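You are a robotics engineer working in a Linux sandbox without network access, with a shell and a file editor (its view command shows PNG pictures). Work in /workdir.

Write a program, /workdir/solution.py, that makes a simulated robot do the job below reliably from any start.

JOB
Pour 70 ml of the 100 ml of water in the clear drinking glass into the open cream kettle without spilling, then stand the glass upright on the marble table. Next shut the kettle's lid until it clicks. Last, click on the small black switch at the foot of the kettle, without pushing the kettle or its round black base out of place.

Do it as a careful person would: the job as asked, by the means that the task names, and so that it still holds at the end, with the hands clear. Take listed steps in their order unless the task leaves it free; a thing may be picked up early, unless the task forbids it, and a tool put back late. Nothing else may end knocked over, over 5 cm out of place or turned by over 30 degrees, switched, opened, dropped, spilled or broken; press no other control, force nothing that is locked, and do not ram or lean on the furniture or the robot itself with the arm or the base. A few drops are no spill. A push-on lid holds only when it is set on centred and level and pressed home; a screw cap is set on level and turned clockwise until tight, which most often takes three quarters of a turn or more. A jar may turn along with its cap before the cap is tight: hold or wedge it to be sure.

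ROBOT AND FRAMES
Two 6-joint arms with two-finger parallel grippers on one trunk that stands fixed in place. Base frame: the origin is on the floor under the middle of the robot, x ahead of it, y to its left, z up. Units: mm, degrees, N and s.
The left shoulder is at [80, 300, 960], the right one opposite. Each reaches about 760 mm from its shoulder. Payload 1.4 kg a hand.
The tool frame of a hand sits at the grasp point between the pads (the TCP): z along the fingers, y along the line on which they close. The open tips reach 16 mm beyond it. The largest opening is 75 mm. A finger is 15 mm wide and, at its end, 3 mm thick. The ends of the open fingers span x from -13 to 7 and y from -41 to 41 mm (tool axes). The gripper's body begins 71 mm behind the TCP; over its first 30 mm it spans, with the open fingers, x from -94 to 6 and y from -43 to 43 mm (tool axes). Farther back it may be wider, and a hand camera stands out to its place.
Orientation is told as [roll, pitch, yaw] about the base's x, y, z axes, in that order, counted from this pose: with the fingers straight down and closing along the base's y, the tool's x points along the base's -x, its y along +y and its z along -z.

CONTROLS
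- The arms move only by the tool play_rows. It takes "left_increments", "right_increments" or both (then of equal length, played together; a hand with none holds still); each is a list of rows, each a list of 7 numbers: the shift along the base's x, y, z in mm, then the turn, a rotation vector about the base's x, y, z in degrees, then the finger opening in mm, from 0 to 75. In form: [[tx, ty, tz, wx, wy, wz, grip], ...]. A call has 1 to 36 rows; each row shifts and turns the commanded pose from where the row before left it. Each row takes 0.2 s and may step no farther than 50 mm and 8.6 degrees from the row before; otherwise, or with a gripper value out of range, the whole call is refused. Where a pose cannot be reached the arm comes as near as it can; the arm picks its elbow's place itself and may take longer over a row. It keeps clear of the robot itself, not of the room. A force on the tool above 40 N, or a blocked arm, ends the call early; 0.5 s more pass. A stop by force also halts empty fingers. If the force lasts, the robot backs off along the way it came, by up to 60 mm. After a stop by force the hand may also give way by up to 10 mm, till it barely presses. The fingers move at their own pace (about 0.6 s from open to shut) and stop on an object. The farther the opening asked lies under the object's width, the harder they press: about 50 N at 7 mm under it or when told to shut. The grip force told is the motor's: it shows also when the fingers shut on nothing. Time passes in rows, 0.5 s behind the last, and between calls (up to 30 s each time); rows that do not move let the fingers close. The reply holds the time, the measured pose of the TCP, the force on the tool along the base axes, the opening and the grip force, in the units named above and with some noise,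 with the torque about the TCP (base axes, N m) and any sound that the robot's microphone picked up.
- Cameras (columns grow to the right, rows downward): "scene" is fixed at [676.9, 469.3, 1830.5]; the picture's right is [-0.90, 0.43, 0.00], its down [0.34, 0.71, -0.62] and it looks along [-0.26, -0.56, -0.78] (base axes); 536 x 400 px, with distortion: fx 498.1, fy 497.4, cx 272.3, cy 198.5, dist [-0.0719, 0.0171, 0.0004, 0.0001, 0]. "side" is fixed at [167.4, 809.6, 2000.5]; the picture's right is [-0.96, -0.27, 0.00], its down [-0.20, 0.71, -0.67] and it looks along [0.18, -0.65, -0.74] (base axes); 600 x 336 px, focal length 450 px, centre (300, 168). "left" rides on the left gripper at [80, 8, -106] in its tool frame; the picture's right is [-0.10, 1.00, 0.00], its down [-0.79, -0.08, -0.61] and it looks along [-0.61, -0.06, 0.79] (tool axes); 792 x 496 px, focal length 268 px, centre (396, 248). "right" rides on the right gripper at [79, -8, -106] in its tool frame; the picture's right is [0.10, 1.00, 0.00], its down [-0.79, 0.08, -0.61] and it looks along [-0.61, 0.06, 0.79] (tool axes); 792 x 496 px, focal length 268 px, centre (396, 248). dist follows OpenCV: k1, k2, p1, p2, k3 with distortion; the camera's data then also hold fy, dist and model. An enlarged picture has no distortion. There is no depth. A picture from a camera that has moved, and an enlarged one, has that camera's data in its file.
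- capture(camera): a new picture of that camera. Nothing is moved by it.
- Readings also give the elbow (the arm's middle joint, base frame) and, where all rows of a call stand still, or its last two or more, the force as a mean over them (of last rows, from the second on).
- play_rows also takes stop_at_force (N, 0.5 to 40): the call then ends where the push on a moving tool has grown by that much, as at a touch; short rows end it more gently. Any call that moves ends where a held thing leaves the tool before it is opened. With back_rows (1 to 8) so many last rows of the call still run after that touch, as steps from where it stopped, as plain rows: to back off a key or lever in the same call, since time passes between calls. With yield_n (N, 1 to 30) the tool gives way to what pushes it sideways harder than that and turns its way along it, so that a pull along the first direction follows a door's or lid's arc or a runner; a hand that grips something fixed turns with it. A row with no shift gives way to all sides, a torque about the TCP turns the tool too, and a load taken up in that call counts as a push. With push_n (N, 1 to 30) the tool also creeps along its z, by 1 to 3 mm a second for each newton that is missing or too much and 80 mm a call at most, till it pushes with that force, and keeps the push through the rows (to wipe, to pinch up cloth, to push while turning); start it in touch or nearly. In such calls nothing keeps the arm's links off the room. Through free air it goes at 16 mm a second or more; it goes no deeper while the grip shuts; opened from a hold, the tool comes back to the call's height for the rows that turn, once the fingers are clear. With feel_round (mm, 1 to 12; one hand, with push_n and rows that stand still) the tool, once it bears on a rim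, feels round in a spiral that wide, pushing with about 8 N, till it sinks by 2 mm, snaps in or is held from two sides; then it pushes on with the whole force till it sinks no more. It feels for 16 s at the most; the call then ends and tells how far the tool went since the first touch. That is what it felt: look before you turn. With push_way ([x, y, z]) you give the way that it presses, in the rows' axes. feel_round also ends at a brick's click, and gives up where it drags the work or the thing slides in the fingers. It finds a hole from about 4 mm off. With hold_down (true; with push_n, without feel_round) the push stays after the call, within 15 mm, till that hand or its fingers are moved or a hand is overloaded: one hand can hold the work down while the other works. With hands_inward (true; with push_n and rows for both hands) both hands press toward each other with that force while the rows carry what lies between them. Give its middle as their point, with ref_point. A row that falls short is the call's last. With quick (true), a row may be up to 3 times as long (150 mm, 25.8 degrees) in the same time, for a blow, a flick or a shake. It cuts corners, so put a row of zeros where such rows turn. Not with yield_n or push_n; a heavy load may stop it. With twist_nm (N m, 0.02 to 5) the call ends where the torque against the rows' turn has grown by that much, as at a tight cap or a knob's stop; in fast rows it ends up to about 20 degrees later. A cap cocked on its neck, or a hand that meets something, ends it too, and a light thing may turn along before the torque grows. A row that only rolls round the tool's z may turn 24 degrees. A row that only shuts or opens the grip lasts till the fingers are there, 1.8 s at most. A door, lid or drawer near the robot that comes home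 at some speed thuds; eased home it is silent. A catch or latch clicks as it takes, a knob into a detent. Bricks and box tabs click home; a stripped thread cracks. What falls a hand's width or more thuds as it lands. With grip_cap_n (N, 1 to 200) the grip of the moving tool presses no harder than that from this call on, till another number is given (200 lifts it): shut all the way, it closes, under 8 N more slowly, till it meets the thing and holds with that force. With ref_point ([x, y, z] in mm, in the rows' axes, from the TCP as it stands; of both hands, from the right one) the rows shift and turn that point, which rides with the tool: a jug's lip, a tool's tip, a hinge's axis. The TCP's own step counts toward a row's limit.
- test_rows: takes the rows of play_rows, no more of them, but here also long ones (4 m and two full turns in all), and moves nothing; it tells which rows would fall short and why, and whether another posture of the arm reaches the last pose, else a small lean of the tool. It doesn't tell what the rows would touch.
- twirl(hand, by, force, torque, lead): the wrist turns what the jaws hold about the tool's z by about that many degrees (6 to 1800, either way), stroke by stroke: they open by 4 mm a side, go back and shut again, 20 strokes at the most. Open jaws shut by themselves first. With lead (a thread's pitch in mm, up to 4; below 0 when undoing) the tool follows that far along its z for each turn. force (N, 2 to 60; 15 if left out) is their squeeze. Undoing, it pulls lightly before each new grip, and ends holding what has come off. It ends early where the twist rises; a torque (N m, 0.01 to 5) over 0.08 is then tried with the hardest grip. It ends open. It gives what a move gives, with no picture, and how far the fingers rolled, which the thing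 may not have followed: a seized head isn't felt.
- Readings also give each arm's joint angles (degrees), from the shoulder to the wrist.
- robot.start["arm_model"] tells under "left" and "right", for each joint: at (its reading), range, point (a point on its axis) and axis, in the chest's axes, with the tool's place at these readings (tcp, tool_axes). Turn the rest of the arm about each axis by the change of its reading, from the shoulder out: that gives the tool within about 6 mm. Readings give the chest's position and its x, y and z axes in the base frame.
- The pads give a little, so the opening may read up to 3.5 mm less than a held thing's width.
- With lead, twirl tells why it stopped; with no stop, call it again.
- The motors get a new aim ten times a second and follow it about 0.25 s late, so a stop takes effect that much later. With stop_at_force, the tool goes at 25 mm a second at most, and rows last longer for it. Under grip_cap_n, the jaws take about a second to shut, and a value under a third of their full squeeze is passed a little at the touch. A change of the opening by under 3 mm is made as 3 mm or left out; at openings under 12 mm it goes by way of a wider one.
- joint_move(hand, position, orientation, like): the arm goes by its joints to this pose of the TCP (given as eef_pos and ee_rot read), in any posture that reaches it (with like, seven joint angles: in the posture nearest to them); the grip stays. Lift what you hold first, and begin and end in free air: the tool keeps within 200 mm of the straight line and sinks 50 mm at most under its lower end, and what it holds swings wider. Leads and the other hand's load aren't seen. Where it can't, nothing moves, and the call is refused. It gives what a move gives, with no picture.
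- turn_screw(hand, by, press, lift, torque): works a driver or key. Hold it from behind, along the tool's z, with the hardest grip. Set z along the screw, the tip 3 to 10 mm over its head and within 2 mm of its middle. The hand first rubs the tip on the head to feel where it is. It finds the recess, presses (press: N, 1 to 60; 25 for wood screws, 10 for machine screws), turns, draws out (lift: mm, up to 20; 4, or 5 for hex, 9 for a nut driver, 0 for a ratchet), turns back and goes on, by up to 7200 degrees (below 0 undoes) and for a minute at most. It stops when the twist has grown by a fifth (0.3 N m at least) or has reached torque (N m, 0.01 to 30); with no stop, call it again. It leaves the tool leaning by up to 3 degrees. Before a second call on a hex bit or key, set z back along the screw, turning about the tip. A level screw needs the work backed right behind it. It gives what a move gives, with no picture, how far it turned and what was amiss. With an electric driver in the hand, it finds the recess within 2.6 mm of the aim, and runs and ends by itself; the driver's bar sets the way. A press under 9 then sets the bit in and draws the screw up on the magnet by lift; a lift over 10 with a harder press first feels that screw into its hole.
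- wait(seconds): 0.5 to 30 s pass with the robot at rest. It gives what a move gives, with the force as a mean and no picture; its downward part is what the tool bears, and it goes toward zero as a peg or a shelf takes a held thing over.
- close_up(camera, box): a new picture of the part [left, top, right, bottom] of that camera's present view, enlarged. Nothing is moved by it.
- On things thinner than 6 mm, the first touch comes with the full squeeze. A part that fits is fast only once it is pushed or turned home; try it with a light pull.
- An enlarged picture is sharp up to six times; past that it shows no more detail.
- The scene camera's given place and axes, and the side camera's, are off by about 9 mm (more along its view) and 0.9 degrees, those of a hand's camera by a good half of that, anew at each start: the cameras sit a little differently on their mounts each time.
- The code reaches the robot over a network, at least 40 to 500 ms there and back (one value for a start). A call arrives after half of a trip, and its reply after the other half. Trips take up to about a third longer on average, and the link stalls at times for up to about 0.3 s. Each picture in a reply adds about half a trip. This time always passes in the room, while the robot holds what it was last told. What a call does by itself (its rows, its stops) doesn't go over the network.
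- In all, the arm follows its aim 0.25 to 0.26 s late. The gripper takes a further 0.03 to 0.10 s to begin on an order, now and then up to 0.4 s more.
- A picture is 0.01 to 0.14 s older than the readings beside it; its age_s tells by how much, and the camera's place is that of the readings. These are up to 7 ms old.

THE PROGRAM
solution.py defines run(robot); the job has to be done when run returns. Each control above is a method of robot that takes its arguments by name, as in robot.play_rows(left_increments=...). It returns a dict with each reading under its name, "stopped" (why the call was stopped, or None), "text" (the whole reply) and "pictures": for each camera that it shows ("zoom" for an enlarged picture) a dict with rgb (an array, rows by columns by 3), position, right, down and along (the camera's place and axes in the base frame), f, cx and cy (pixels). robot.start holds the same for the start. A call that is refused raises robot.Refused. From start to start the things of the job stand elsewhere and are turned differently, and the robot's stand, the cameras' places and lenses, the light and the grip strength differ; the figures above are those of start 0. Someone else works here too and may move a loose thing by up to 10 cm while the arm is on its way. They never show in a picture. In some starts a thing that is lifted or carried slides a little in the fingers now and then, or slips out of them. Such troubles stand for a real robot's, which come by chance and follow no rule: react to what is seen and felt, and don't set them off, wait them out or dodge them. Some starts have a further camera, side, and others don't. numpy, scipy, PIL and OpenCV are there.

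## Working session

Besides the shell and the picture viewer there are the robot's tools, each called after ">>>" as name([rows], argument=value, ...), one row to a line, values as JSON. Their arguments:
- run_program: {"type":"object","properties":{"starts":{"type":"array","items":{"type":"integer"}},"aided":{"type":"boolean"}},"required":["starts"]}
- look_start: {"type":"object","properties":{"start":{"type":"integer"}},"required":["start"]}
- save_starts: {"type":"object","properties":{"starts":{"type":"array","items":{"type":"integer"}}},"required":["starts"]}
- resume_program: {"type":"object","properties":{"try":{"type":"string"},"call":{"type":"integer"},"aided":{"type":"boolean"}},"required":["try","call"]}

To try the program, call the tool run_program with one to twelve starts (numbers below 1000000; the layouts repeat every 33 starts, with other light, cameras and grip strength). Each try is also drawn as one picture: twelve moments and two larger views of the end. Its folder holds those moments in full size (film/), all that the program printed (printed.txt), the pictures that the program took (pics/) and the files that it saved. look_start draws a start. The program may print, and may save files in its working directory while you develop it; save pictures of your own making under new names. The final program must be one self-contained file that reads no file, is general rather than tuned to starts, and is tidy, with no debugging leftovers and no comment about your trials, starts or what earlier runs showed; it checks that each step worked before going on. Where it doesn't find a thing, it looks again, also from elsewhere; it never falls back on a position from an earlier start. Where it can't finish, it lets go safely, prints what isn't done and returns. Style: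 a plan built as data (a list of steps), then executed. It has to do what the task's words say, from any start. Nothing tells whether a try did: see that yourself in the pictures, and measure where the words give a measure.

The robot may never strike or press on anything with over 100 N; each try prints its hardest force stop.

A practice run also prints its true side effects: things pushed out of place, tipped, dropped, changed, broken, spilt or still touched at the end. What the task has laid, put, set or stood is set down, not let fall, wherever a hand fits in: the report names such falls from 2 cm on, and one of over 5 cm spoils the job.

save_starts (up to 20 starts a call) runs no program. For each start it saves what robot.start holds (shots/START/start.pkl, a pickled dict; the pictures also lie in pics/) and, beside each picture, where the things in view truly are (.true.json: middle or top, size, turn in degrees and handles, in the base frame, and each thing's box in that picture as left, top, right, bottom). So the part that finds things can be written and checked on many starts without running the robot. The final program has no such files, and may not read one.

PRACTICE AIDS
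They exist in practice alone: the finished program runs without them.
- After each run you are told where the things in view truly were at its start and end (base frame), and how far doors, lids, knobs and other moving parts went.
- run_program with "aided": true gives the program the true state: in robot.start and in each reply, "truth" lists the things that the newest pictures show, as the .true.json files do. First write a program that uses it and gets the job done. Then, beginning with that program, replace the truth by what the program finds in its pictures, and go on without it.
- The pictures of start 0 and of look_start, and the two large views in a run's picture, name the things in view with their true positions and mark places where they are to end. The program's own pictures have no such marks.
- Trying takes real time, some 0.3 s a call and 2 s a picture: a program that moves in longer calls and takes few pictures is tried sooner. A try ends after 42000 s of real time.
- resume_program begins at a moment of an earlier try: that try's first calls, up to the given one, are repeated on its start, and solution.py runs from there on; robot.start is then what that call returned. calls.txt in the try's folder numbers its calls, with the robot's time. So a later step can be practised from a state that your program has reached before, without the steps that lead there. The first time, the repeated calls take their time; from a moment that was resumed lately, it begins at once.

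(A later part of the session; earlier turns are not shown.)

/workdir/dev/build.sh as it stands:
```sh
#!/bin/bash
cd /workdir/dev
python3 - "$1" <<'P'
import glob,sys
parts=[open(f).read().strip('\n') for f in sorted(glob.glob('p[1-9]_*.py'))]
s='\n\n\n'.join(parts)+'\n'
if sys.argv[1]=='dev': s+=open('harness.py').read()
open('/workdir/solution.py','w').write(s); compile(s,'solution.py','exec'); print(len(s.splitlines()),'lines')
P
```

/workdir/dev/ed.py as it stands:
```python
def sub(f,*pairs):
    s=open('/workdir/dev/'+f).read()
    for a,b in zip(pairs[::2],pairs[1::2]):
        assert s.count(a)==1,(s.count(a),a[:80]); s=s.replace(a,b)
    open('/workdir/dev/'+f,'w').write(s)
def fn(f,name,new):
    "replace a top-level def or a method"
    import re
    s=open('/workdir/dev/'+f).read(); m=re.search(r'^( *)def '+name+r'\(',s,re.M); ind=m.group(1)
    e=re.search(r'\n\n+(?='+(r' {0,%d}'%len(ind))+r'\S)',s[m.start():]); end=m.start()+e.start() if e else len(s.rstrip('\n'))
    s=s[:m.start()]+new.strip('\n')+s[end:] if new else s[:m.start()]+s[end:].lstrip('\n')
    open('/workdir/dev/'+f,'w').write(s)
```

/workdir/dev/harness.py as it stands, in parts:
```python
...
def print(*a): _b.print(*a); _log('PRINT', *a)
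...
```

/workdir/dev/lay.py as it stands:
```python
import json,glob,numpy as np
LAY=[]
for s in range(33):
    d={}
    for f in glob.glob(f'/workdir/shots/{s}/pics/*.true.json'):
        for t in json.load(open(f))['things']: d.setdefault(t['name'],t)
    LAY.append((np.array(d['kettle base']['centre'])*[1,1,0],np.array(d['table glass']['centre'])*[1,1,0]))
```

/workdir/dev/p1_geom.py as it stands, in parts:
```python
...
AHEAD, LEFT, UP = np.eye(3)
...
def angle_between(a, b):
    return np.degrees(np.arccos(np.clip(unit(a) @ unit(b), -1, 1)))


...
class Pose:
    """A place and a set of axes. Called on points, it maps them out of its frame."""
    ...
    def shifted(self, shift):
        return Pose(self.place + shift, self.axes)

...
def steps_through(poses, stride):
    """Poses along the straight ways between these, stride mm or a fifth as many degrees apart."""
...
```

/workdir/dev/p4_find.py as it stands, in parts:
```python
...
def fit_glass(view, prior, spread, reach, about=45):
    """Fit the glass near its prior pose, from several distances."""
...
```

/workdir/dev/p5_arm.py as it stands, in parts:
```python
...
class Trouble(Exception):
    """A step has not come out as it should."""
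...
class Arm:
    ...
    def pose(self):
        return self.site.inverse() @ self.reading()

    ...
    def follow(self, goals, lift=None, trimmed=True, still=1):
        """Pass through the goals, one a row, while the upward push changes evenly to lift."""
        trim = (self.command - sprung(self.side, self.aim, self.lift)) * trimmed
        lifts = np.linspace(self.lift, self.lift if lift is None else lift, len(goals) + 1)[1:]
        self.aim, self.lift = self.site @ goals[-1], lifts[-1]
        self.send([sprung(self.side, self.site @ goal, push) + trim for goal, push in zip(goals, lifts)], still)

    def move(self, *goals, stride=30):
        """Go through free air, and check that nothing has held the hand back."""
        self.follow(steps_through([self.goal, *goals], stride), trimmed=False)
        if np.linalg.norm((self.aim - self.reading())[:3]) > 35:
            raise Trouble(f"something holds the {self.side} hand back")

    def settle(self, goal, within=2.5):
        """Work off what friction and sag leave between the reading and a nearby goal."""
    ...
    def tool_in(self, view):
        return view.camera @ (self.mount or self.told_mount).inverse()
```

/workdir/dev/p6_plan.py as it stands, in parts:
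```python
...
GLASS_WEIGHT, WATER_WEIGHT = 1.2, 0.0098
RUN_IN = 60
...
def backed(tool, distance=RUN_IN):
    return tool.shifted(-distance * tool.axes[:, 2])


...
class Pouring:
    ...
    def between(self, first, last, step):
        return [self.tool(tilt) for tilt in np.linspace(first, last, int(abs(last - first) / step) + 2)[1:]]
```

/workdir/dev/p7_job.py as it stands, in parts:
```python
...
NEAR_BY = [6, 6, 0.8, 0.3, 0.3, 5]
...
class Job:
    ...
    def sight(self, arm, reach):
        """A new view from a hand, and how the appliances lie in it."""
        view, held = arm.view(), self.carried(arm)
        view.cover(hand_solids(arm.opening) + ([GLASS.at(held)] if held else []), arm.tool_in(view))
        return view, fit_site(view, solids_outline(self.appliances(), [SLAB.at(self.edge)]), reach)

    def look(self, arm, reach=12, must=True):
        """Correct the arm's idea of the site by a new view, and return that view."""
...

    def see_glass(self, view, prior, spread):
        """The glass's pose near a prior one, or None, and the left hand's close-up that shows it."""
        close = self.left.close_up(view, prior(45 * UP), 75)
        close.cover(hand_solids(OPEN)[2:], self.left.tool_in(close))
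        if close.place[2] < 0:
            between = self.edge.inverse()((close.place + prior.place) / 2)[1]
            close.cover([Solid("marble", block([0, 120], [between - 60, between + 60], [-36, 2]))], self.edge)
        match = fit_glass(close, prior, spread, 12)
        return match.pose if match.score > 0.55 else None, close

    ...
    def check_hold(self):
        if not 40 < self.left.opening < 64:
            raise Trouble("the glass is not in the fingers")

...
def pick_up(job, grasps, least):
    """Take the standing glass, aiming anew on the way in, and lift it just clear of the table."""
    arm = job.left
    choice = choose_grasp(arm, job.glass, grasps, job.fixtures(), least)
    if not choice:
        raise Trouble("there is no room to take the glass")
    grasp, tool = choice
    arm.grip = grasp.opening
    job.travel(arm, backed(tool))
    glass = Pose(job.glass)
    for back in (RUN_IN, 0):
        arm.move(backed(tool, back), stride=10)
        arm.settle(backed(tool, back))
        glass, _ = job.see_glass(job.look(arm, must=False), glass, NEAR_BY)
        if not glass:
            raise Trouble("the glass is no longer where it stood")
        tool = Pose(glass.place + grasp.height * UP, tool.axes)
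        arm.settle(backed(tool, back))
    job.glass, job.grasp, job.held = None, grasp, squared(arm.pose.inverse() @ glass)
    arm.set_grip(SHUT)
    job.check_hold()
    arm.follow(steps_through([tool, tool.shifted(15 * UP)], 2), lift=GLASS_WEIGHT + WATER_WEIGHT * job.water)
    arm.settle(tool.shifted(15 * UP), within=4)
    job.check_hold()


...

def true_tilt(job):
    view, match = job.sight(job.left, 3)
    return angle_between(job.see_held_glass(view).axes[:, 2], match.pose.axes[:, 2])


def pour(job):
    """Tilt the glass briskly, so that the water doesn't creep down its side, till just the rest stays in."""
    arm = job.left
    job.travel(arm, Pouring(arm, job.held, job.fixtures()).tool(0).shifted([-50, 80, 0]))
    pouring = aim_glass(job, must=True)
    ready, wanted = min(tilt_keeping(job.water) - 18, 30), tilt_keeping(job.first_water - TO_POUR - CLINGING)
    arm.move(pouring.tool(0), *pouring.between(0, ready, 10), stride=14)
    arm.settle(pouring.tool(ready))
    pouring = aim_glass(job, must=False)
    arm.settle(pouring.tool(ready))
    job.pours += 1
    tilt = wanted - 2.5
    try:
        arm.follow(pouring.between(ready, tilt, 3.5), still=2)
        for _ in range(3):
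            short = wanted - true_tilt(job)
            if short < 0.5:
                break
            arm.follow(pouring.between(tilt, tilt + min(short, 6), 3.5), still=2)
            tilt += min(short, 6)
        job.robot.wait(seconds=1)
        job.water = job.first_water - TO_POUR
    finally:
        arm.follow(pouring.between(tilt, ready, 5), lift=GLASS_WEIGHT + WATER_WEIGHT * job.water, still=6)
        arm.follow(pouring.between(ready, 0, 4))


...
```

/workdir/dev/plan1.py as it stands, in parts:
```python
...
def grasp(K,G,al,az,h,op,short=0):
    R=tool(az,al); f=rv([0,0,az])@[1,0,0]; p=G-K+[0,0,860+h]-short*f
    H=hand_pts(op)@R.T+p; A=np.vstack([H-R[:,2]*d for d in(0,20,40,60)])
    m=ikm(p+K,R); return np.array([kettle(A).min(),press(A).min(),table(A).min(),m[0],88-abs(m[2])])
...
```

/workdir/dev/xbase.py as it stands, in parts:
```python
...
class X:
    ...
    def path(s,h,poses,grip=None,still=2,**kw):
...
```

```bash
cd /workdir/dev; export OPENBLAS_NUM_THREADS=1; python3 - <<'E'
from ed import *
sub('p7_job.py',
'''    def see_glass(self, view, prior, spread):''','''    def see_glass(self, view, prior, spread, reach=12):''',
'''fit_glass(close, prior, spread, 12)''','''fit_glass(close, prior, spread, reach)''',
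)
fn('p7_job.py','true_tilt','''
def true_tilt(job):
    """The held glass's tilt, measured against the room."""
    job.check_hold()
    view, match = job.sight(job.left, 3)
    expected = job.left.tool_in(view) @ job.held
    glass = job.see_glass(view, expected, [3, 3, 3, 2, 2, 2], reach=4)[0] or expected
    return angle_between(glass.axes[:, 2], match.pose.axes[:, 2])
''')
sub('p7_job.py','''    glass = Pose(job.glass)
    for back in (RUN_IN, 0):
        arm.move(backed(tool, back), stride=10)
        arm.settle(backed(tool, back))
        glass, _ = job.see_glass(job.look(arm, must=False), glass, NEAR_BY)
        if not glass:
            raise Trouble("the glass is no longer where it stood")
        tool = Pose(glass.place + grasp.height * UP, tool.axes)
        arm.settle(backed(tool, back))
''','''    arm.settle(backed(tool))
    glass, _ = job.see_glass(job.look(arm, must=False), Pose(job.glass), NEAR_BY)
    if glass:
        tool = Pose(glass.place * [1, 1, 0] + grasp.height * UP, tool.axes)
        arm.settle(backed(tool))
        arm.follow(steps_through([backed(tool), tool], 10))
        arm.settle(tool)
        glass, _ = job.see_glass(arm.view(), glass, [3, 3, 1.5, 0.5, 0.5, 5], reach=6)
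    if not glass:
        raise Trouble("the glass is no longer where it stood")
    tool = tool.shifted(tool.axes[:, 1] * (tool.axes[:, 1] @ (glass.place - tool.place)))
    arm.settle(tool)
''',
'''        arm.follow(pouring.between(tilt, ready, 5), lift=GLASS_WEIGHT + WATER_WEIGHT * job.water, still=6)
        arm.follow(pouring.between(ready, 0, 4))
''','''        back = [tool.shifted(10 * UP) for tool in pouring.between(tilt, ready, 5)]
        arm.follow(back, lift=GLASS_WEIGHT + WATER_WEIGHT * job.water, still=6)
        arm.follow([tool.shifted(10 * UP) for tool in pouring.between(ready, 0, 4)])
''')
E
./build.sh dev; python3 - <<'E'
import sys; sys.path.insert(0,'/workdir/dev')
from lay import LAY
for i,(k,g) in enumerate(LAY): print(i,k[:2],(g-k)[:2].round(), end=' | ')
E
```

```text
1374 lines
0 [580. -32.] [-66. 147.] | 1 [680. -82.] [-121.  149.] | 2 [630. -32.] [ -3. 152.] | 3 [630. -32.] [-55. 153.] | 4 [580.  18.] [-52. 141.] | 5 [680. -82.] [-113.  139.] | 6 [680.  18.] [-57. 144.] | 7 [580. -82.] [-116.  137.] | 8 [680. -32.] [-127.  193.] | 9 [630.  18.] [-58. 145.] | 10 [630. -32.] [-81. 148.] | 11 [630. -32.] [-85. 146.] | 12 [630.  18.] [-127.  141.] | 13 [630. -82.] [-76. 146.] | 14 [630. -32.] [-111.  147.] | 15 [630. -32.] [-63. 150.] | 16 [680. -32.] [-123.  168.] | 17 [680. -32.] [-77. 146.] | 18 [630. -82.] [-57. 141.] | 19 [630. -32.] [-126.  186.] | 20 [680. -32.] [-127.  199.] | 21 [580. -32.] [-73. 147.] | 22 [580.  18.] [-67. 154.] | 23 [630.  18.] [-35. 138.] | 24 [580. -82.] [-63. 135.] | 25 [630. -82.] [-84. 142.] | 26 [630. -82.] [-120.  145.] | 27 [630. -32.] [-125.  211.] | 28 [630. -32.] [-34. 157.] | 29 [630. -82.] [-67. 153.] | 30 [630. -32.] [-40. 153.] | 31 [680. -82.] [-110.  143.] | 32 [630. -32.] [-47. 143.] | 
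```

>>> run_program(starts=[67,66,68,74,70,71], aided=true)

```text
start 67: the program ran to its end; ended at 187 s after 111 calls; force stops 0; side effects: none; picture: runs/013_start67/film.png
truly, at the start (base frame, mm): table glass middle [559.0, 67.0, 905.0], turned -97.0 degrees; kettle middle [680.0, -113.0, 974.0], turned -90.0 degrees; marble table top [950.0, 150.0, 860.0], turned 90.0 degrees; kettle lid middle [681.0, -135.0, 1132.0], turned to 82.0 degrees (shut 0.0, open 82.0); kettle switch middle [583.0, -137.0, 898.0], turned to 0.0 degrees (shut 0.0, open 14.0); kettle base middle [680.0, -82.0, 871.0], turned -90.0 degrees; toaster cancel button middle [565.0, -420.0, 898.0], slid to -0.0 (shut 0.0, open 2.0); toaster browning dial middle [562.0, -480.0, 898.0], turned to 100.0 degrees (shut 0.0, open 250.0); sandwich press switch middle [599.0, 160.0, 888.0], turned to -7.0 degrees (shut -7.0, open 7.0); sandwich press plate middle [713.0, 270.0, 953.0], turned to -0.0 degrees (shut 0.0, open 100.0); toaster lever middle [671.0, -450.0, 986.0], slid to -0.0 (shut 0.0, open 76.0); sandwich press middle [736.0, 270.0, 894.0], turned -90.0 degrees; toaster middle [702.0, -450.0, 955.0], turned -90.0 degrees; blender speed dial middle [577.0, 700.0, 945.0], turned to 0.0 degrees (shut 0.0, open 120.0)
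truly, at the end (base frame, mm): table glass middle [579.0, 49.0, 905.0], turned -91.0 degrees; kettle middle [680.0, -113.0, 974.0], turned -90.0 degrees; marble table top [950.0, 150.0, 860.0], turned 90.0 degrees; kettle lid middle [681.0, -85.0, 1075.0], turned to -0.0 degrees (shut 0.0, open 82.0); kettle switch middle [584.0, -137.0, 889.0], turned to 14.0 degrees (shut 0.0, open 14.0); kettle base middle [680.0, -82.0, 871.0], turned -90.0 degrees; toaster cancel button middle [565.0, -420.0, 898.0], slid to -0.0 (shut 0.0, open 2.0); toaster browning dial middle [562.0, -480.0, 898.0], turned to 100.0 degrees (shut 0.0, open 250.0); sandwich press switch middle [599.0, 160.0, 888.0], turned to -7.0 degrees (shut -7.0, open 7.0); toaster lever middle [671.0, -450.0, 986.0], slid to -0.0 (shut 0.0, open 76.0); sandwich press plate middle [713.0, 270.0, 953.0], turned to -0.0 degrees (shut 0.0, open 100.0); toaster middle [702.0, -450.0, 955.0], turned -90.0 degrees; sandwich press middle [736.0, 270.0, 894.0], turned -90.0 degrees
truly, parts that move: kettle lid turns from 0 (shut) to 82 (open) degrees: 82 at the start, -0 to 82 on the way, -0 at the end; kettle switch turns from 0 (shut) to 14 (open) degrees: 0 at the start, 0 to 14 on the way, 14 at the end; toaster cancel button slides from 0 (shut) to 2 (open) mm: -0 at the start, -0 to -0 on the way, -0 at the end; toaster browning dial turns from 0 (shut) to 250 (open) degrees: 100 at the start, 100 to 100 on the way, 100 at the end; sandwich press switch turns from -7 (shut) to 7 (open) degrees: -7 at the start, -7 to -7 on the way, -7 at the end; sandwich press plate turns from 0 (shut) to 100 (open) degrees: -0 at the start, -0 to -0 on the way, -0 at the end; toaster lever slides from 0 (shut) to 76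 (open) mm: -0 at the start, -0 to -0 on the way, -0 at the end; blender speed dial turns from 0 (shut) to 120 (open) degrees: 0 at the start, 0 to 0 on the way, 0 at the end
Poured 72 ml; 28 ml are left in the glass.
Done: the water is in the kettle, the lid is latched and the switch is on.

start 66: the program ran to its end; ended at 231 s after 138 calls; force stops 0; side effects: none; picture: runs/013_start66/film.png
truly, at the start (base frame, mm): table glass middle [514.0, 115.0, 905.0], turned -112.0 degrees; kettle middle [580.0, -63.0, 974.0], turned -90.0 degrees; marble table top [850.0, 200.0, 860.0], turned 90.0 degrees; kettle lid middle [581.0, -85.0, 1132.0], turned to 82.0 degrees (shut 0.0, open 82.0); kettle switch middle [483.0, -87.0, 898.0], turned to 0.0 degrees (shut 0.0, open 14.0); kettle base middle [580.0, -32.0, 871.0], turned -90.0 degrees; toaster browning dial middle [462.0, -430.0, 898.0], turned to 100.0 degrees (shut 0.0, open 250.0); toaster lever middle [571.0, -400.0, 986.0], slid to -0.0 (shut 0.0, open 76.0); sandwich press plate middle [613.0, 320.0, 953.0], turned to -0.0 degrees (shut 0.0, open 100.0); toaster middle [602.0, -400.0, 955.0], turned -90.0 degrees; sandwich press middle [636.0, 320.0, 894.0], turned -90.0 degrees
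truly, at the end (base frame, mm): table glass middle [467.0, 105.0, 905.0], turned -115.0 degrees; kettle middle [580.0, -63.0, 974.0], turned -90.0 degrees; marble table top [850.0, 200.0, 860.0], turned 90.0 degrees; kettle lid middle [581.0, -35.0, 1075.0], turned to -0.0 degrees (shut 0.0, open 82.0); kettle switch middle [484.0, -87.0, 889.0], turned to 14.0 degrees (shut 0.0, open 14.0); kettle base middle [580.0, -32.0, 871.0], turned -90.0 degrees; toaster cancel button middle [465.0, -370.0, 898.0], slid to -0.0 (shut 0.0, open 2.0); toaster browning dial middle [462.0, -430.0, 898.0], turned to 100.0 degrees (shut 0.0, open 250.0); sandwich press switch middle [499.0, 210.0, 888.0], turned to -7.0 degrees (shut -7.0, open 7.0); toaster lever middle [571.0, -400.0, 986.0], slid to -0.0 (shut 0.0, open 76.0); sandwich press plate middle [613.0, 320.0, 953.0], turned to -0.0 degrees (shut 0.0, open 100.0); toaster middle [602.0, -400.0, 955.0], turned -90.0 degrees; sandwich press middle [636.0, 320.0, 894.0], turned -90.0 degrees
truly, parts that move: kettle lid turns from 0 (shut) to 82 (open) degrees: 82 at the start, -0 to 82 on the way, -0 at the end; kettle switch turns from 0 (shut) to 14 (open) degrees: 0 at the start, 0 to 14 on the way, 14 at the end; toaster browning dial turns from 0 (shut) to 250 (open) degrees: 100 at the start, 100 to 100 on the way, 100 at the end; toaster lever slides from 0 (shut) to 76 (open) mm: -0 at the start, -0 to -0 on the way, -0 at the end; sandwich press plate turns from 0 (shut) to 100 (open) degrees: -0 at the start, -0 to -0 on the way, -0 at the end; sandwich press switch turns from -7 (shut) to 7 (open) degrees: -7 at the start, -7 to -7 on the way, -7 at the end; toaster cancel button slides from 0 (shut) to 2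 (open) mm: -0 at the start, -0 to -0 on the way, -0 at the end
Poured 72 ml; 28 ml are left in the glass.
Done: the water is in the kettle, the lid is latched and the switch is on.

start 68: the program ran to its end; ended at 252 s after 140 calls; force stops 0; side effects: none; picture: runs/013_start68/film.png
truly, at the start (base frame, mm): table glass middle [627.0, 120.0, 905.0], turned -104.0 degrees; kettle middle [630.0, -63.0, 974.0], turned -90.0 degrees; marble table top [900.0, 200.0, 860.0], turned 90.0 degrees; kettle lid middle [631.0, -85.0, 1132.0], turned to 82.0 degrees (shut 0.0, open 82.0); kettle switch middle [533.0, -87.0, 898.0], turned to 0.0 degrees (shut 0.0, open 14.0); kettle base middle [630.0, -32.0, 871.0], turned -90.0 degrees; toaster browning dial middle [512.0, -430.0, 898.0], turned to 100.0 degrees (shut 0.0, open 250.0); sandwich press switch middle [549.0, 210.0, 888.0], turned to -7.0 degrees (shut -7.0, open 7.0); toaster lever middle [621.0, -400.0, 986.0], slid to -0.0 (shut 0.0, open 76.0); toaster middle [652.0, -400.0, 955.0], turned -90.0 degrees; sandwich press plate middle [663.0, 320.0, 953.0], turned to -0.0 degrees (shut 0.0, open 100.0); sandwich press middle [686.0, 320.0, 894.0], turned -90.0 degrees
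truly, at the end (base frame, mm): table glass middle [522.0, 102.0, 905.0], turned -109.0 degrees; kettle middle [630.0, -63.0, 974.0], turned -90.0 degrees; marble table top [900.0, 200.0, 860.0], turned 90.0 degrees; kettle lid middle [631.0, -35.0, 1075.0], turned to -0.0 degrees (shut 0.0, open 82.0); kettle switch middle [534.0, -87.0, 889.0], turned to 14.0 degrees (shut 0.0, open 14.0); kettle base middle [630.0, -32.0, 871.0], turned -90.0 degrees; toaster cancel button middle [515.0, -370.0, 898.0], slid to -0.0 (shut 0.0, open 2.0); toaster browning dial middle [512.0, -430.0, 898.0], turned to 100.0 degrees (shut 0.0, open 250.0); sandwich press switch middle [549.0, 210.0, 888.0], turned to -7.0 degrees (shut -7.0, open 7.0); toaster lever middle [621.0, -400.0, 986.0], slid to -0.0 (shut 0.0, open 76.0); sandwich press plate middle [663.0, 320.0, 953.0], turned to -0.0 degrees (shut 0.0, open 100.0); toaster middle [652.0, -400.0, 955.0], turned -90.0 degrees; sandwich press middle [686.0, 320.0, 894.0], turned -90.0 degrees
truly, parts that move: kettle lid turns from 0 (shut) to 82 (open) degrees: 82 at the start, -0 to 82 on the way, -0 at the end; kettle switch turns from 0 (shut) to 14 (open) degrees: 0 at the start, 0 to 14 on the way, 14 at the end; toaster browning dial turns from 0 (shut) to 250 (open) degrees: 100 at the start, 100 to 100 on the way, 100 at the end; sandwich press switch turns from -7 (shut) to 7 (open) degrees: -7 at the start, -7 to -7 on the way, -7 at the end; toaster lever slides from 0 (shut) to 76 (open) mm: -0 at the start, -0 to -0 on the way, -0 at the end; sandwich press plate turns from 0 (shut) to 100 (open) degrees: -0 at the start, -0 to -0 on the way, -0 at the end; toaster cancel button slides from 0 (shut) to 2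 (open) mm: -0 at the start, -0 to -0 on the way, -0 at the end
Poured 76 ml; 25 ml are left in the glass.
Done: the water is in the kettle, the lid is latched and the switch is on.

start 74: the program ran to its end; ended at 221 s after 131 calls; force stops 0; side effects: none; picture: runs/013_start74/film.png
truly, at the start (base frame, mm): table glass middle [553.0, 161.0, 905.0], turned -168.0 degrees; kettle middle [680.0, -63.0, 974.0], turned -90.0 degrees; marble table top [950.0, 200.0, 860.0], turned 90.0 degrees; kettle lid middle [681.0, -85.0, 1132.0], turned to 82.0 degrees (shut 0.0, open 82.0); kettle switch middle [583.0, -87.0, 898.0], turned to 0.0 degrees (shut 0.0, open 14.0); kettle base middle [680.0, -32.0, 871.0], turned -90.0 degrees; toaster browning dial middle [562.0, -430.0, 898.0], turned to 100.0 degrees (shut 0.0, open 250.0); toaster lever middle [671.0, -400.0, 986.0], slid to -0.0 (shut 0.0, open 76.0); sandwich press plate middle [713.0, 320.0, 953.0], turned to -0.0 degrees (shut 0.0, open 100.0); toaster middle [702.0, -400.0, 955.0], turned -90.0 degrees; sandwich press middle [736.0, 320.0, 894.0], turned -90.0 degrees
truly, at the end (base frame, mm): table glass middle [573.0, 100.0, 905.0], turned -178.0 degrees; kettle middle [680.0, -63.0, 974.0], turned -90.0 degrees; marble table top [950.0, 200.0, 860.0], turned 90.0 degrees; kettle lid middle [681.0, -35.0, 1075.0], turned to -0.0 degrees (shut 0.0, open 82.0); kettle switch middle [585.0, -87.0, 889.0], turned to 14.0 degrees (shut 0.0, open 14.0); kettle base middle [680.0, -32.0, 871.0], turned -90.0 degrees; toaster cancel button middle [565.0, -370.0, 898.0], slid to -0.0 (shut 0.0, open 2.0); toaster browning dial middle [562.0, -430.0, 898.0], turned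 to 100.0 degrees (shut 0.0, open 250.0); sandwich press switch middle [599.0, 210.0, 888.0], turned to -7.0 degrees (shut -7.0, open 7.0); toaster lever middle [671.0, -400.0, 986.0], slid to -0.0 (shut 0.0, open 76.0); sandwich press plate middle [713.0, 320.0, 953.0], turned to -0.0 degrees (shut 0.0, open 100.0); toaster middle [702.0, -400.0, 955.0], turned -90.0 degrees; sandwich press middle [736.0, 320.0, 894.0], turned -90.0 degrees
truly, parts that move: kettle lid turns from 0 (shut) to 82 (open) degrees: 82 at the start, -0 to 82 on the way, -0 at the end; kettle switch turns from 0 (shut) to 14 (open) degrees: 0 at the start, 0 to 14 on the way, 14 at the end; toaster browning dial turns from 0 (shut) to 250 (open) degrees: 100 at the start, 100 to 100 on the way, 100 at the end; toaster lever slides from 0 (shut) to 76 (open) mm: -0 at the start, -0 to -0 on the way, -0 at the end; sandwich press plate turns from 0 (shut) to 100 (open) degrees: -0 at the start, -0 to -0 on the way, -0 at the end; sandwich press switch turns from -7 (shut) to 7 (open) degrees: -7 at the start, -7 to -7 on the way, -7 at the end; toaster cancel button slides from 0 (shut) to 2 (open) mm: -0 at the start, -0 to -0 on the way, -0 at the end
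Trouble in 'take the glass': the left arm stopped: out of reach.
Trouble in 'take the glass': the left arm stopped: out of reach.
Poured 70 ml; 30 ml are left in the glass.
Done: the water is in the kettle, the lid is latched and the switch is on.

start 70: the program ran to its end; ended at 240 s after 141 calls; force stops 0; side effects: none; picture: runs/013_start70/film.png
truly, at the start (base frame, mm): table glass middle [528.0, 159.0, 905.0], turned -178.0 degrees; kettle middle [580.0, -13.0, 974.0], turned -90.0 degrees; marble table top [850.0, 250.0, 860.0], turned 90.0 degrees; kettle lid middle [581.0, -35.0, 1132.0], turned to 82.0 degrees (shut 0.0, open 82.0); kettle switch middle [483.0, -37.0, 898.0], turned to 0.0 degrees (shut 0.0, open 14.0); kettle base middle [580.0, 18.0, 871.0], turned -90.0 degrees; toaster browning dial middle [462.0, -380.0, 898.0], turned to 100.0 degrees (shut 0.0, open 250.0); sandwich press switch middle [499.0, 260.0, 888.0], turned to -7.0 degrees (shut -7.0, open 7.0); toaster lever middle [571.0, -350.0, 986.0], slid to -0.0 (shut 0.0, open 76.0); toaster middle [602.0, -350.0, 955.0], turned -90.0 degrees; sandwich press plate middle [613.0, 370.0, 953.0], turned to -0.0 degrees (shut 0.0, open 100.0); sandwich press middle [636.0, 370.0, 894.0], turned -90.0 degrees
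truly, at the end (base frame, mm): table glass middle [477.0, 153.0, 905.0], turned 172.0 degrees; kettle middle [580.0, -13.0, 974.0], turned -90.0 degrees; marble table top [850.0, 250.0, 860.0], turned 90.0 degrees; kettle lid middle [581.0, 15.0, 1075.0], turned to -0.0 degrees (shut 0.0, open 82.0); kettle switch middle [485.0, -37.0, 889.0], turned to 14.0 degrees (shut 0.0, open 14.0); kettle base middle [580.0, 18.0, 871.0], turned -90.0 degrees; toaster cancel button middle [465.0, -320.0, 898.0], slid to -0.0 (shut 0.0, open 2.0); toaster browning dial middle [462.0, -380.0, 898.0], turned to 100.0 degrees (shut 0.0, open 250.0); sandwich press switch middle [499.0, 260.0, 888.0], turned to -7.0 degrees (shut -7.0, open 7.0); toaster lever middle [571.0, -350.0, 986.0], slid to -0.0 (shut 0.0, open 76.0); toaster middle [602.0, -350.0, 955.0], turned -90.0 degrees; sandwich press plate middle [613.0, 370.0, 953.0], turned to -0.0 degrees (shut 0.0, open 100.0); sandwich press middle [636.0, 370.0, 894.0], turned -90.0 degrees
truly, parts that move: kettle lid turns from 0 (shut) to 82 (open) degrees: 82 at the start, -0 to 82 on the way, -0 at the end; kettle switch turns from 0 (shut) to 14 (open) degrees: 0 at the start, 0 to 14 on the way, 14 at the end; toaster browning dial turns from 0 (shut) to 250 (open) degrees: 100 at the start, 100 to 100 on the way, 100 at the end; sandwich press switch turns from -7 (shut) to 7 (open) degrees: -7 at the start, -7 to -7 on the way, -7 at the end; toaster lever slides from 0 (shut) to 76 (open) mm: -0 at the start, -0 to -0 on the way, -0 at the end; sandwich press plate turns from 0 (shut) to 100 (open) degrees: -0 at the start, -0 to -0 on the way, -0 at the end; toaster cancel button slides from 0 (shut) to 2 (open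) mm: -0 at the start, -0 to -0 on the way, -0 at the end
Poured 64 ml; 36 ml are left in the glass.
Done: the water is in the kettle, the lid is latched and the switch is on.

start 71: the program ran to its end; ended at 290 s after 176 calls; force stops 1, the hardest at 40 N; side effects: none; picture: runs/013_start71/film.png
truly, at the start (base frame, mm): table glass middle [567.0, 57.0, 905.0], turned 5.0 degrees; kettle middle [680.0, -113.0, 974.0], turned -90.0 degrees; marble table top [950.0, 150.0, 860.0], turned 90.0 degrees; kettle lid middle [681.0, -135.0, 1132.0], turned to 82.0 degrees (shut 0.0, open 82.0); kettle switch middle [583.0, -137.0, 898.0], turned to 0.0 degrees (shut 0.0, open 14.0); kettle base middle [680.0, -82.0, 871.0], turned -90.0 degrees; sandwich press switch middle [599.0, 160.0, 888.0], turned to -7.0 degrees (shut -7.0, open 7.0); toaster browning dial middle [562.0, -480.0, 898.0], turned to 100.0 degrees (shut 0.0, open 250.0); sandwich press plate middle [713.0, 270.0, 953.0], turned to -0.0 degrees (shut 0.0, open 100.0); toaster lever middle [671.0, -450.0, 986.0], slid to -0.0 (shut 0.0, open 76.0); sandwich press middle [736.0, 270.0, 894.0], turned -90.0 degrees; toaster middle [702.0, -450.0, 955.0], turned -90.0 degrees; blender speed dial middle [577.0, 700.0, 945.0], turned to 0.0 degrees (shut 0.0, open 120.0)
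truly, at the end (base frame, mm): table glass middle [580.0, 56.0, 905.0], turned 9.0 degrees; kettle middle [680.0, -113.0, 974.0], turned -90.0 degrees; marble table top [950.0, 150.0, 860.0], turned 90.0 degrees; kettle lid middle [681.0, -85.0, 1075.0], turned to -0.0 degrees (shut 0.0, open 82.0); kettle switch middle [584.0, -137.0, 898.0], turned to 0.0 degrees (shut 0.0, open 14.0); kettle base middle [680.0, -82.0, 871.0], turned -90.0 degrees; sandwich press switch middle [599.0, 160.0, 888.0], turned to -7.0 degrees (shut -7.0, open 7.0); sandwich press plate middle [713.0, 270.0, 953.0], turned to -0.0 degrees (shut 0.0, open 100.0); sandwich press middle [736.0, 270.0, 894.0], turned -90.0 degrees
truly, parts that move: kettle lid turns from 0 (shut) to 82 (open) degrees: 82 at the start, -0 to 82 on the way, -0 at the end; kettle switch turns from 0 (shut) to 14 (open) degrees: 0 at the start, 0 to 14 on the way, 0 at the end; sandwich press switch turns from -7 (shut) to 7 (open) degrees: -7 at the start, -7 to -7 on the way, -7 at the end; toaster browning dial turns from 0 (shut) to 250 (open) degrees: 100 at the start, 100 to 100 on the way, 100 at the end; sandwich press plate turns from 0 (shut) to 100 (open) degrees: -0 at the start, -0 to -0 on the way, -0 at the end; toaster lever slides from 0 (shut) to 76 (open) mm: -0 at the start, -0 to -0 on the way, -0 at the end; blender speed dial turns from 0 (shut) to 120 (open) degrees: 0 at the start, 0 to 0 on the way, 0 at the end; toaster cancel button slides from 0 (shut) to 2 (open) mm: -0 at the start, -0 to -0 on the way, -0 at the end
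Poured 71 ml; 30 ml are left in the glass.
Trouble in 'click the switch on': something holds the right hand back.
Trouble in 'clear the hands': something holds the right hand back.
Trouble in 'clear the hands': something holds the right hand back.
Trouble in 'clear the hands': something holds the right hand back.
Trouble in 'clear the hands': something holds the right hand back.
Trouble in 'look at the lid and the switch': something holds the right hand back.
Trouble in 'clear the hands': something holds the right hand back.
Trouble in 'clear the hands': something holds the right hand back.
Trouble in 'clear the hands': something holds the right hand back.
Trouble in 'clear the hands': something holds the right hand back.
Poured 71 ml; 30 ml are left in the glass.
Trouble in 'look at the lid and the switch': something holds the right hand back.
Trouble in 'clear the hands': something holds the right hand back.
Trouble in 'clear the hands': something holds the right hand back.
Trouble in 'clear the hands': something holds the right hand back.
Trouble in 'clear the hands': something holds the right hand back.
Poured 71 ml; 30 ml are left in the glass.
Trouble in 'look at the lid and the switch': something holds the right hand back.
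Trouble in 'clear the hands': something holds the right hand back.
Trouble in 'clear the hands': something holds the right hand back.
Trouble in 'clear the hands': something holds the right hand back.
Trouble in 'clear the hands': something holds the right hand back.
Poured 71 ml; 30 ml are left in the glass.
Trouble in 'look at the lid and the switch': something holds the right hand back.
Trouble in 'clear the hands': something holds the right hand back.
Trouble in 'clear the hands': something holds the right hand back.
Trouble in 'clear the hands': something holds the right hand back.
Trouble in 'clear the hands': something holds the right hand back.
Not done: look at the lid and the switch; swing the lid down; press the lid till it clicks; click the switch on.
```

```bash
cd /workdir/runs; awk '/== click the switch/{f=1} f' 013_start71/log.txt | grep -v square_to | cut -c1-230 | head -50; echo; grep -B8 -A3 "out of reach" 013_start74/log.txt | grep -v square_to | cut -c1-330 | head -40
```

```text
== click the switch on
  #93 capture right TRUE glass [-100.  138.   45.] tilt 0 lid -0.0 sw 0.0
      fit_site 0.89 n531 cam moves [-5.6 -7.6 -3.6] turn [ 0.2 -2.8 -3.2] (1.2s)
      choose_route leave [0. 0. 0.] arrive [0. 0. 0.] to [-129.7  -74.7   98.8] room 44 (0.8s)
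  #94 t148.7 r n6 at [-130.8  -74.6  100.9] miss [-1.1 -0.1  2.   0.1 -0.8 -0.5] lift 0.0 open 0.0 F [-5.  -2.1 -1.6]  
  #95 capture right TRUE glass [-100.  138.   45.] tilt 0 lid -0.0 sw 0.0
      fit_site 0.85 n484 cam moves [ 7.2 -3.2  4.2] turn [-0.7  1.2 -0.5] (0.8s)
  #96 t151.2 r n4 at [-108.1  -60.2   73.1] miss [-3.4 -0.4  1.3 -0.1  0.1  0. ] lift 0.0 open 0.0 F [-6.1 -1.3 -0.4]  
  #97 t152.2 r n1 at [-103.9  -58.9   72.5] miss [ 0.8  0.7  0.7 -0.  -0.2  0. ] lift 0.0 open 0.0 F [-6.  -0.8 -1.2]  
  #98 capture right TRUE glass [-100.  138.   45.] tilt 0 lid -0.0 sw 0.0
      fit_site 0.81 n489 cam moves [1.3 1.4 0.4] turn [ 0.  -0.  -0.4] (0.8s)
  #99 t154.1 r n1 at [-103.4  -58.    70.5] miss [ 1.4  1.7 -1.3  0.1 -0.   0.1] lift 0.0 open 0.0 F [-0.4 -0.3  1.4]  
  #100 t155.0 r n1 at [-103.4  -59.8   69.8] miss [ 1.3 -0.1 -2.1  0.1  0.1  0. ] lift 0.0 open 0.0 F [4.7 1.3 0.5]  
  #101 capture right TRUE glass [-100.  138.   45.] tilt 0 lid -0.0 sw 0.0
      fit_site 0.81 n478 cam moves [-0.4  2.1 -0.7] turn [-0.  -0.1 -0.3] (0.8s)
  #102 t157.1 r n2 at [-105.2  -59.5   61.2] miss [-0.4  0.   2.3 -0.3  0.2 -0. ] lift 0.0 open 0.0 F [ 3.2 -0.2  1.2]  
  #103 t158.9 r n4 at [-106.7  -60.9   55.5] miss [-2.1 -1.3  1.6 -0.2  0.2 -0. ] lift -2.5 open 0.0 F [2.7 1.  5.4]  
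  #104 capture right TRUE glass [-100.  138.   45.] tilt 0 lid -0.0 sw 0.8
      fit_site 0.83 n438 cam moves [-0.9  2.6  1.5] turn [ 0.1 -0.1  0.4] (0.8s)
  #105 t161.6 r n4 at [-107.2  -59.9   55.8] miss [-2.5 -0.3  2.   0.   0.2 -0.1] lift -4.5 open 0.0 F [-2.  -0.   5.9]  
  #106 capture right TRUE glass [-100.  138.   45.] tilt 0 lid -0.0 sw 0.9
      fit_site 0.83 n432 cam moves [-0.2  0.1  0. ] turn [-0.2  0.3 -0.1] (0.6s)
  #107 t164.0 r n4 at [-107.8  -60.    55.9] miss [-3.1 -0.3  2.1  0.   0.1 -0.1] lift -6.5 open 0.0 F [-4.3 -0.8  5.7]  
  #108 capture right TRUE glass [-100.  138.   45.] tilt 0 lid -0.0 sw 0.9
      fit_site 0.83 n432 cam moves [0.3 0.  0.3] turn [-0.1  0.1 -0.1] (0.8s)
  #109 t166.1 r n4 at [-107.9  -59.7   50.1] miss [0. 0. 0. 0. 0. 0.] lift -8.5 open 0.0 F [ 0.4 -0.1  1.2] stopped in row 4 (right hand): the force on the tool passed its limit at 40 N (the readings are from after the stop); the 
  #110 t168.9 r n10 at [-76.6 -45.9  88.3] miss [29.9  9.4 34.4  2.6 -8.1  0.2] lift 0.0 open 0.0 F [-5.4 -0.1 -2.6]  ['stops so far: 1, the hardest at 40 N']
  #111 t170.2 r n3 at [-73.9 -43.2 123.6] miss [32.8 11.8 34.9  2.9 -8.7  0.2] lift 0.0 open 0.0 F [-0.2  1.  -2.6]  ['stops so far: 1, the hardest at 40 N']
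PRINT Trouble in 'click the switch on': something holds the right hand back.
== clear the hands
  #112 t171.8 l n4 at [-277.   163.1  206.7] miss [ 4.7 -0.5 -7.3  0.4  0.5 -0.5] lift 0.0 open 0.0 F [ 1.  -0.1 -2. ]  ['stops so far: 1, the hardest at 40 N']
      choose_route leave [0. 0. 0.] arrive [0. 0. 0.] to [-386.6  384.   146.8] room 134 (1.1s)
  #113 t175.5 l n9 at [-382.4  382.1  147.6] miss [ 4.1 -2.1  0.8 -0.1 -1.  -0.2] lift 0.0 open 0.0 F [ 2.  -1.   0.7]  ['stops so far: 1, the hardest at 40 N']
  #114 t177.0 r n4 at [-92.7 -55.4 161.8] miss [37.7 11.6 43.2  3.1 -9.7  0.1] lift 0.0 open 0.0 F [5.3 1.7 1.3]  ['stops so far: 1, the hardest at 40 N']
PRINT Trouble in 'clear the hands': something holds the right hand back.
== clear the hands
  #115 t178.6 r n4 at [-116.5  -67.6  192.1] miss [37.4 12.4 43.8  3.1 -9.6  0.1] lift 0.0 open 0.0 F [7.7 1.2 3.4]  ['stops so far: 1, the hardest at 40 N']
PRINT Trouble in 'clear the hands': something holds the right hand back.
== clear the hands
  #116 t180.2 r n4 at [-141.3  -81.9  220.5] miss [35.8 11.2 42.5  3.1 -9.2  0.2] lift 0.0 open 0.0 F [3.1 1.4 0.3]  ['stops so far: 1, the hardest at 40 N']
PRINT Trouble in 'clear the hands': something holds the right hand back.
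== clear the hands
  #117 t181.7 r n4 at [-164.1  -95.5  247.9] miss [36.3 10.8 40.1  3.  -9.   0.1] lift 0.0 open 0.0 F [ 2.9  1.5 -0.1]  ['stops so far: 1, the hardest at 40 N']
PRINT Trouble in 'clear the hands': something holds the right hand back.
== look at the lid and the switch
      choose_route leave [0. 0. 0.] arrive [0. 0. 0.] to [-250.  170.  190.] room 100 (1.2s)
  #118 t185.5 l n9 at [-249.2  173.2  190.7] miss [ 0.9  3.2  0.6 -0.2 -0.  -0.5] lift 0.0 open 0.0 F [-1.6  1.  -1.1]  ['stops so far: 1, the hardest at 40 N']
      choose_route leave [0. 0. 0.] arrive [0. 0. 0.] to [-240. -150.  185.] room 99 (0.8s)
  #119 t188.1 r n5 at [-208.2 -134.1  232.6] miss [34.1 10.1 47.6 -1.7 -9.9  0.4] lift 0.0 open 0.0 F [ 3.2 -0.3  2.5]  ['stops so far: 1, the hardest at 40 N']
PRINT Trouble in 'look at the lid and the switch': something holds the right hand back.

      choose_route leave [0. 0. 0.] arrive [0. 0. 0.] to [-186.2  178.9   28. ] room 20 (1.0s)
  #9 t19.5 l n8 at [-186.1  179.7   27.8] miss [ 0.1  0.9 -0.2 -0.  -0.1 -0. ] lift 0.0 open 75.1 F [ 0.4 -0.2 -1.7]  
  #10 capture left TRUE glass [-127.  193.   45.] tilt 0
      fit_site 0.78 n533 cam moves [-1.8 11.8  7.4] turn [-1.7 -2.8  0.7] (1.1s)
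  #11 close_up left TRUE glass [-127.  193.   45.] tilt 0
      fit_glass 0.82 n136 centre [-127.7  197.6   47.1] lean 0.2 moved [ 0.7  3.2  2.1  0.  -0.2 -8.2] (0.4s)
  #12 t22.6 l n2 at [-184.3  181.3   31.2] miss [ 1.  -0.6  3.3  0.3  1.  -0.1] lift 0.0 open 75.1 F [-2.3  2.9  1.9]  
  #13 t23.4 l n1 at [-184.3  181.3   31.1] miss [0. 0. 0. 0. 0. 0.] lift 0.0 open 75.1 F [-1.6  1.6  1.6]  ['left hand out of reach, approached as far as the arm can: row 1 (row 1: joint 4 at its end (1 is at the shoulder); short by 5.0 mm and 2.0 degrees)']
PRINT Trouble in 'take the glass': the left arm stopped: out of reach.
== clear the hands
      choose_route leave [0. 0. 0.] arrive [0. 0. 0.] to [-369.1  344.4  167.9] room 27 (1.3s)
  #14 t27.7 l n11 at [-370.4  341.4  165.5] miss [-1.  -3.2 -2.4  0.2  0.3  0.6] lift 0.0 open 75.1 F [-1.4 -0.4 -3. ]  
--
  #21 t41.1 l n8 at [-186.2  176.7   26.3] miss [ 0.1 -2.1 -1.7 -0.4  0.1 -0.1] lift 0.0 open 75.1 F [-2.1  2.5  3.5]  
  #22 t42.1 l n1 at [-186.5  177.7   26.6] miss [-0.3 -1.1 -1.4  0.1  0.2  0.1] lift 0.0 open 75.1 F [-0.9  1.7  0.5]  
  #23 capture left TRUE glass [-127.  193.   45.] tilt 0
      fit_site 0.75 n529 cam moves [-1.8 11.   8.8] turn [-1.8 -3.1  0.5] (1.0s)
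  #24 close_up left TRUE glass [-127.  193.   45.] tilt 0
      fit_glass 0.84 n138 centre [-128.5  196.6   46.6] lean 0.2 moved [-0.1  2.2  1.6 -0.  -0.2  2.1] (0.4s)
  #25 t45.1 l n2 at [-184.5  184.1   32. ] miss [ 1.4  3.3  4.   0.6  1.8 -0.1] lift 0.0 open 75.1 F [-1.7  1.1  2.6]  
  #26 t46.1 l n1 at [-184.8  182.1   31. ] miss [0. 0. 0. 0. 0. 0.] lift 0.0 open 75.1 F [0.2 1.4 2. ]  ['left hand out of reach, approached as far as the arm can: row 1 (row 1: joint 4 at its end (1 is at the shoulder); short by 4.0 mm and 2.0 degrees)']
PRINT Trouble in 'take the glass': the left arm stopped: out of reach.
== clear the hands
      choose_route leave [0. 0. 0.] arrive [0. 0. 0.] to [-368.3  343.3  169.2] room 26 (1.2s)
  #27 t50.3 l n11 at [-369.   339.9  167.9] miss [-0.5 -3.4 -1.3  0.3 -0.2  1. ] lift 0.0 open 75.1 F [-2.1 -1.4 -3. ]  
```

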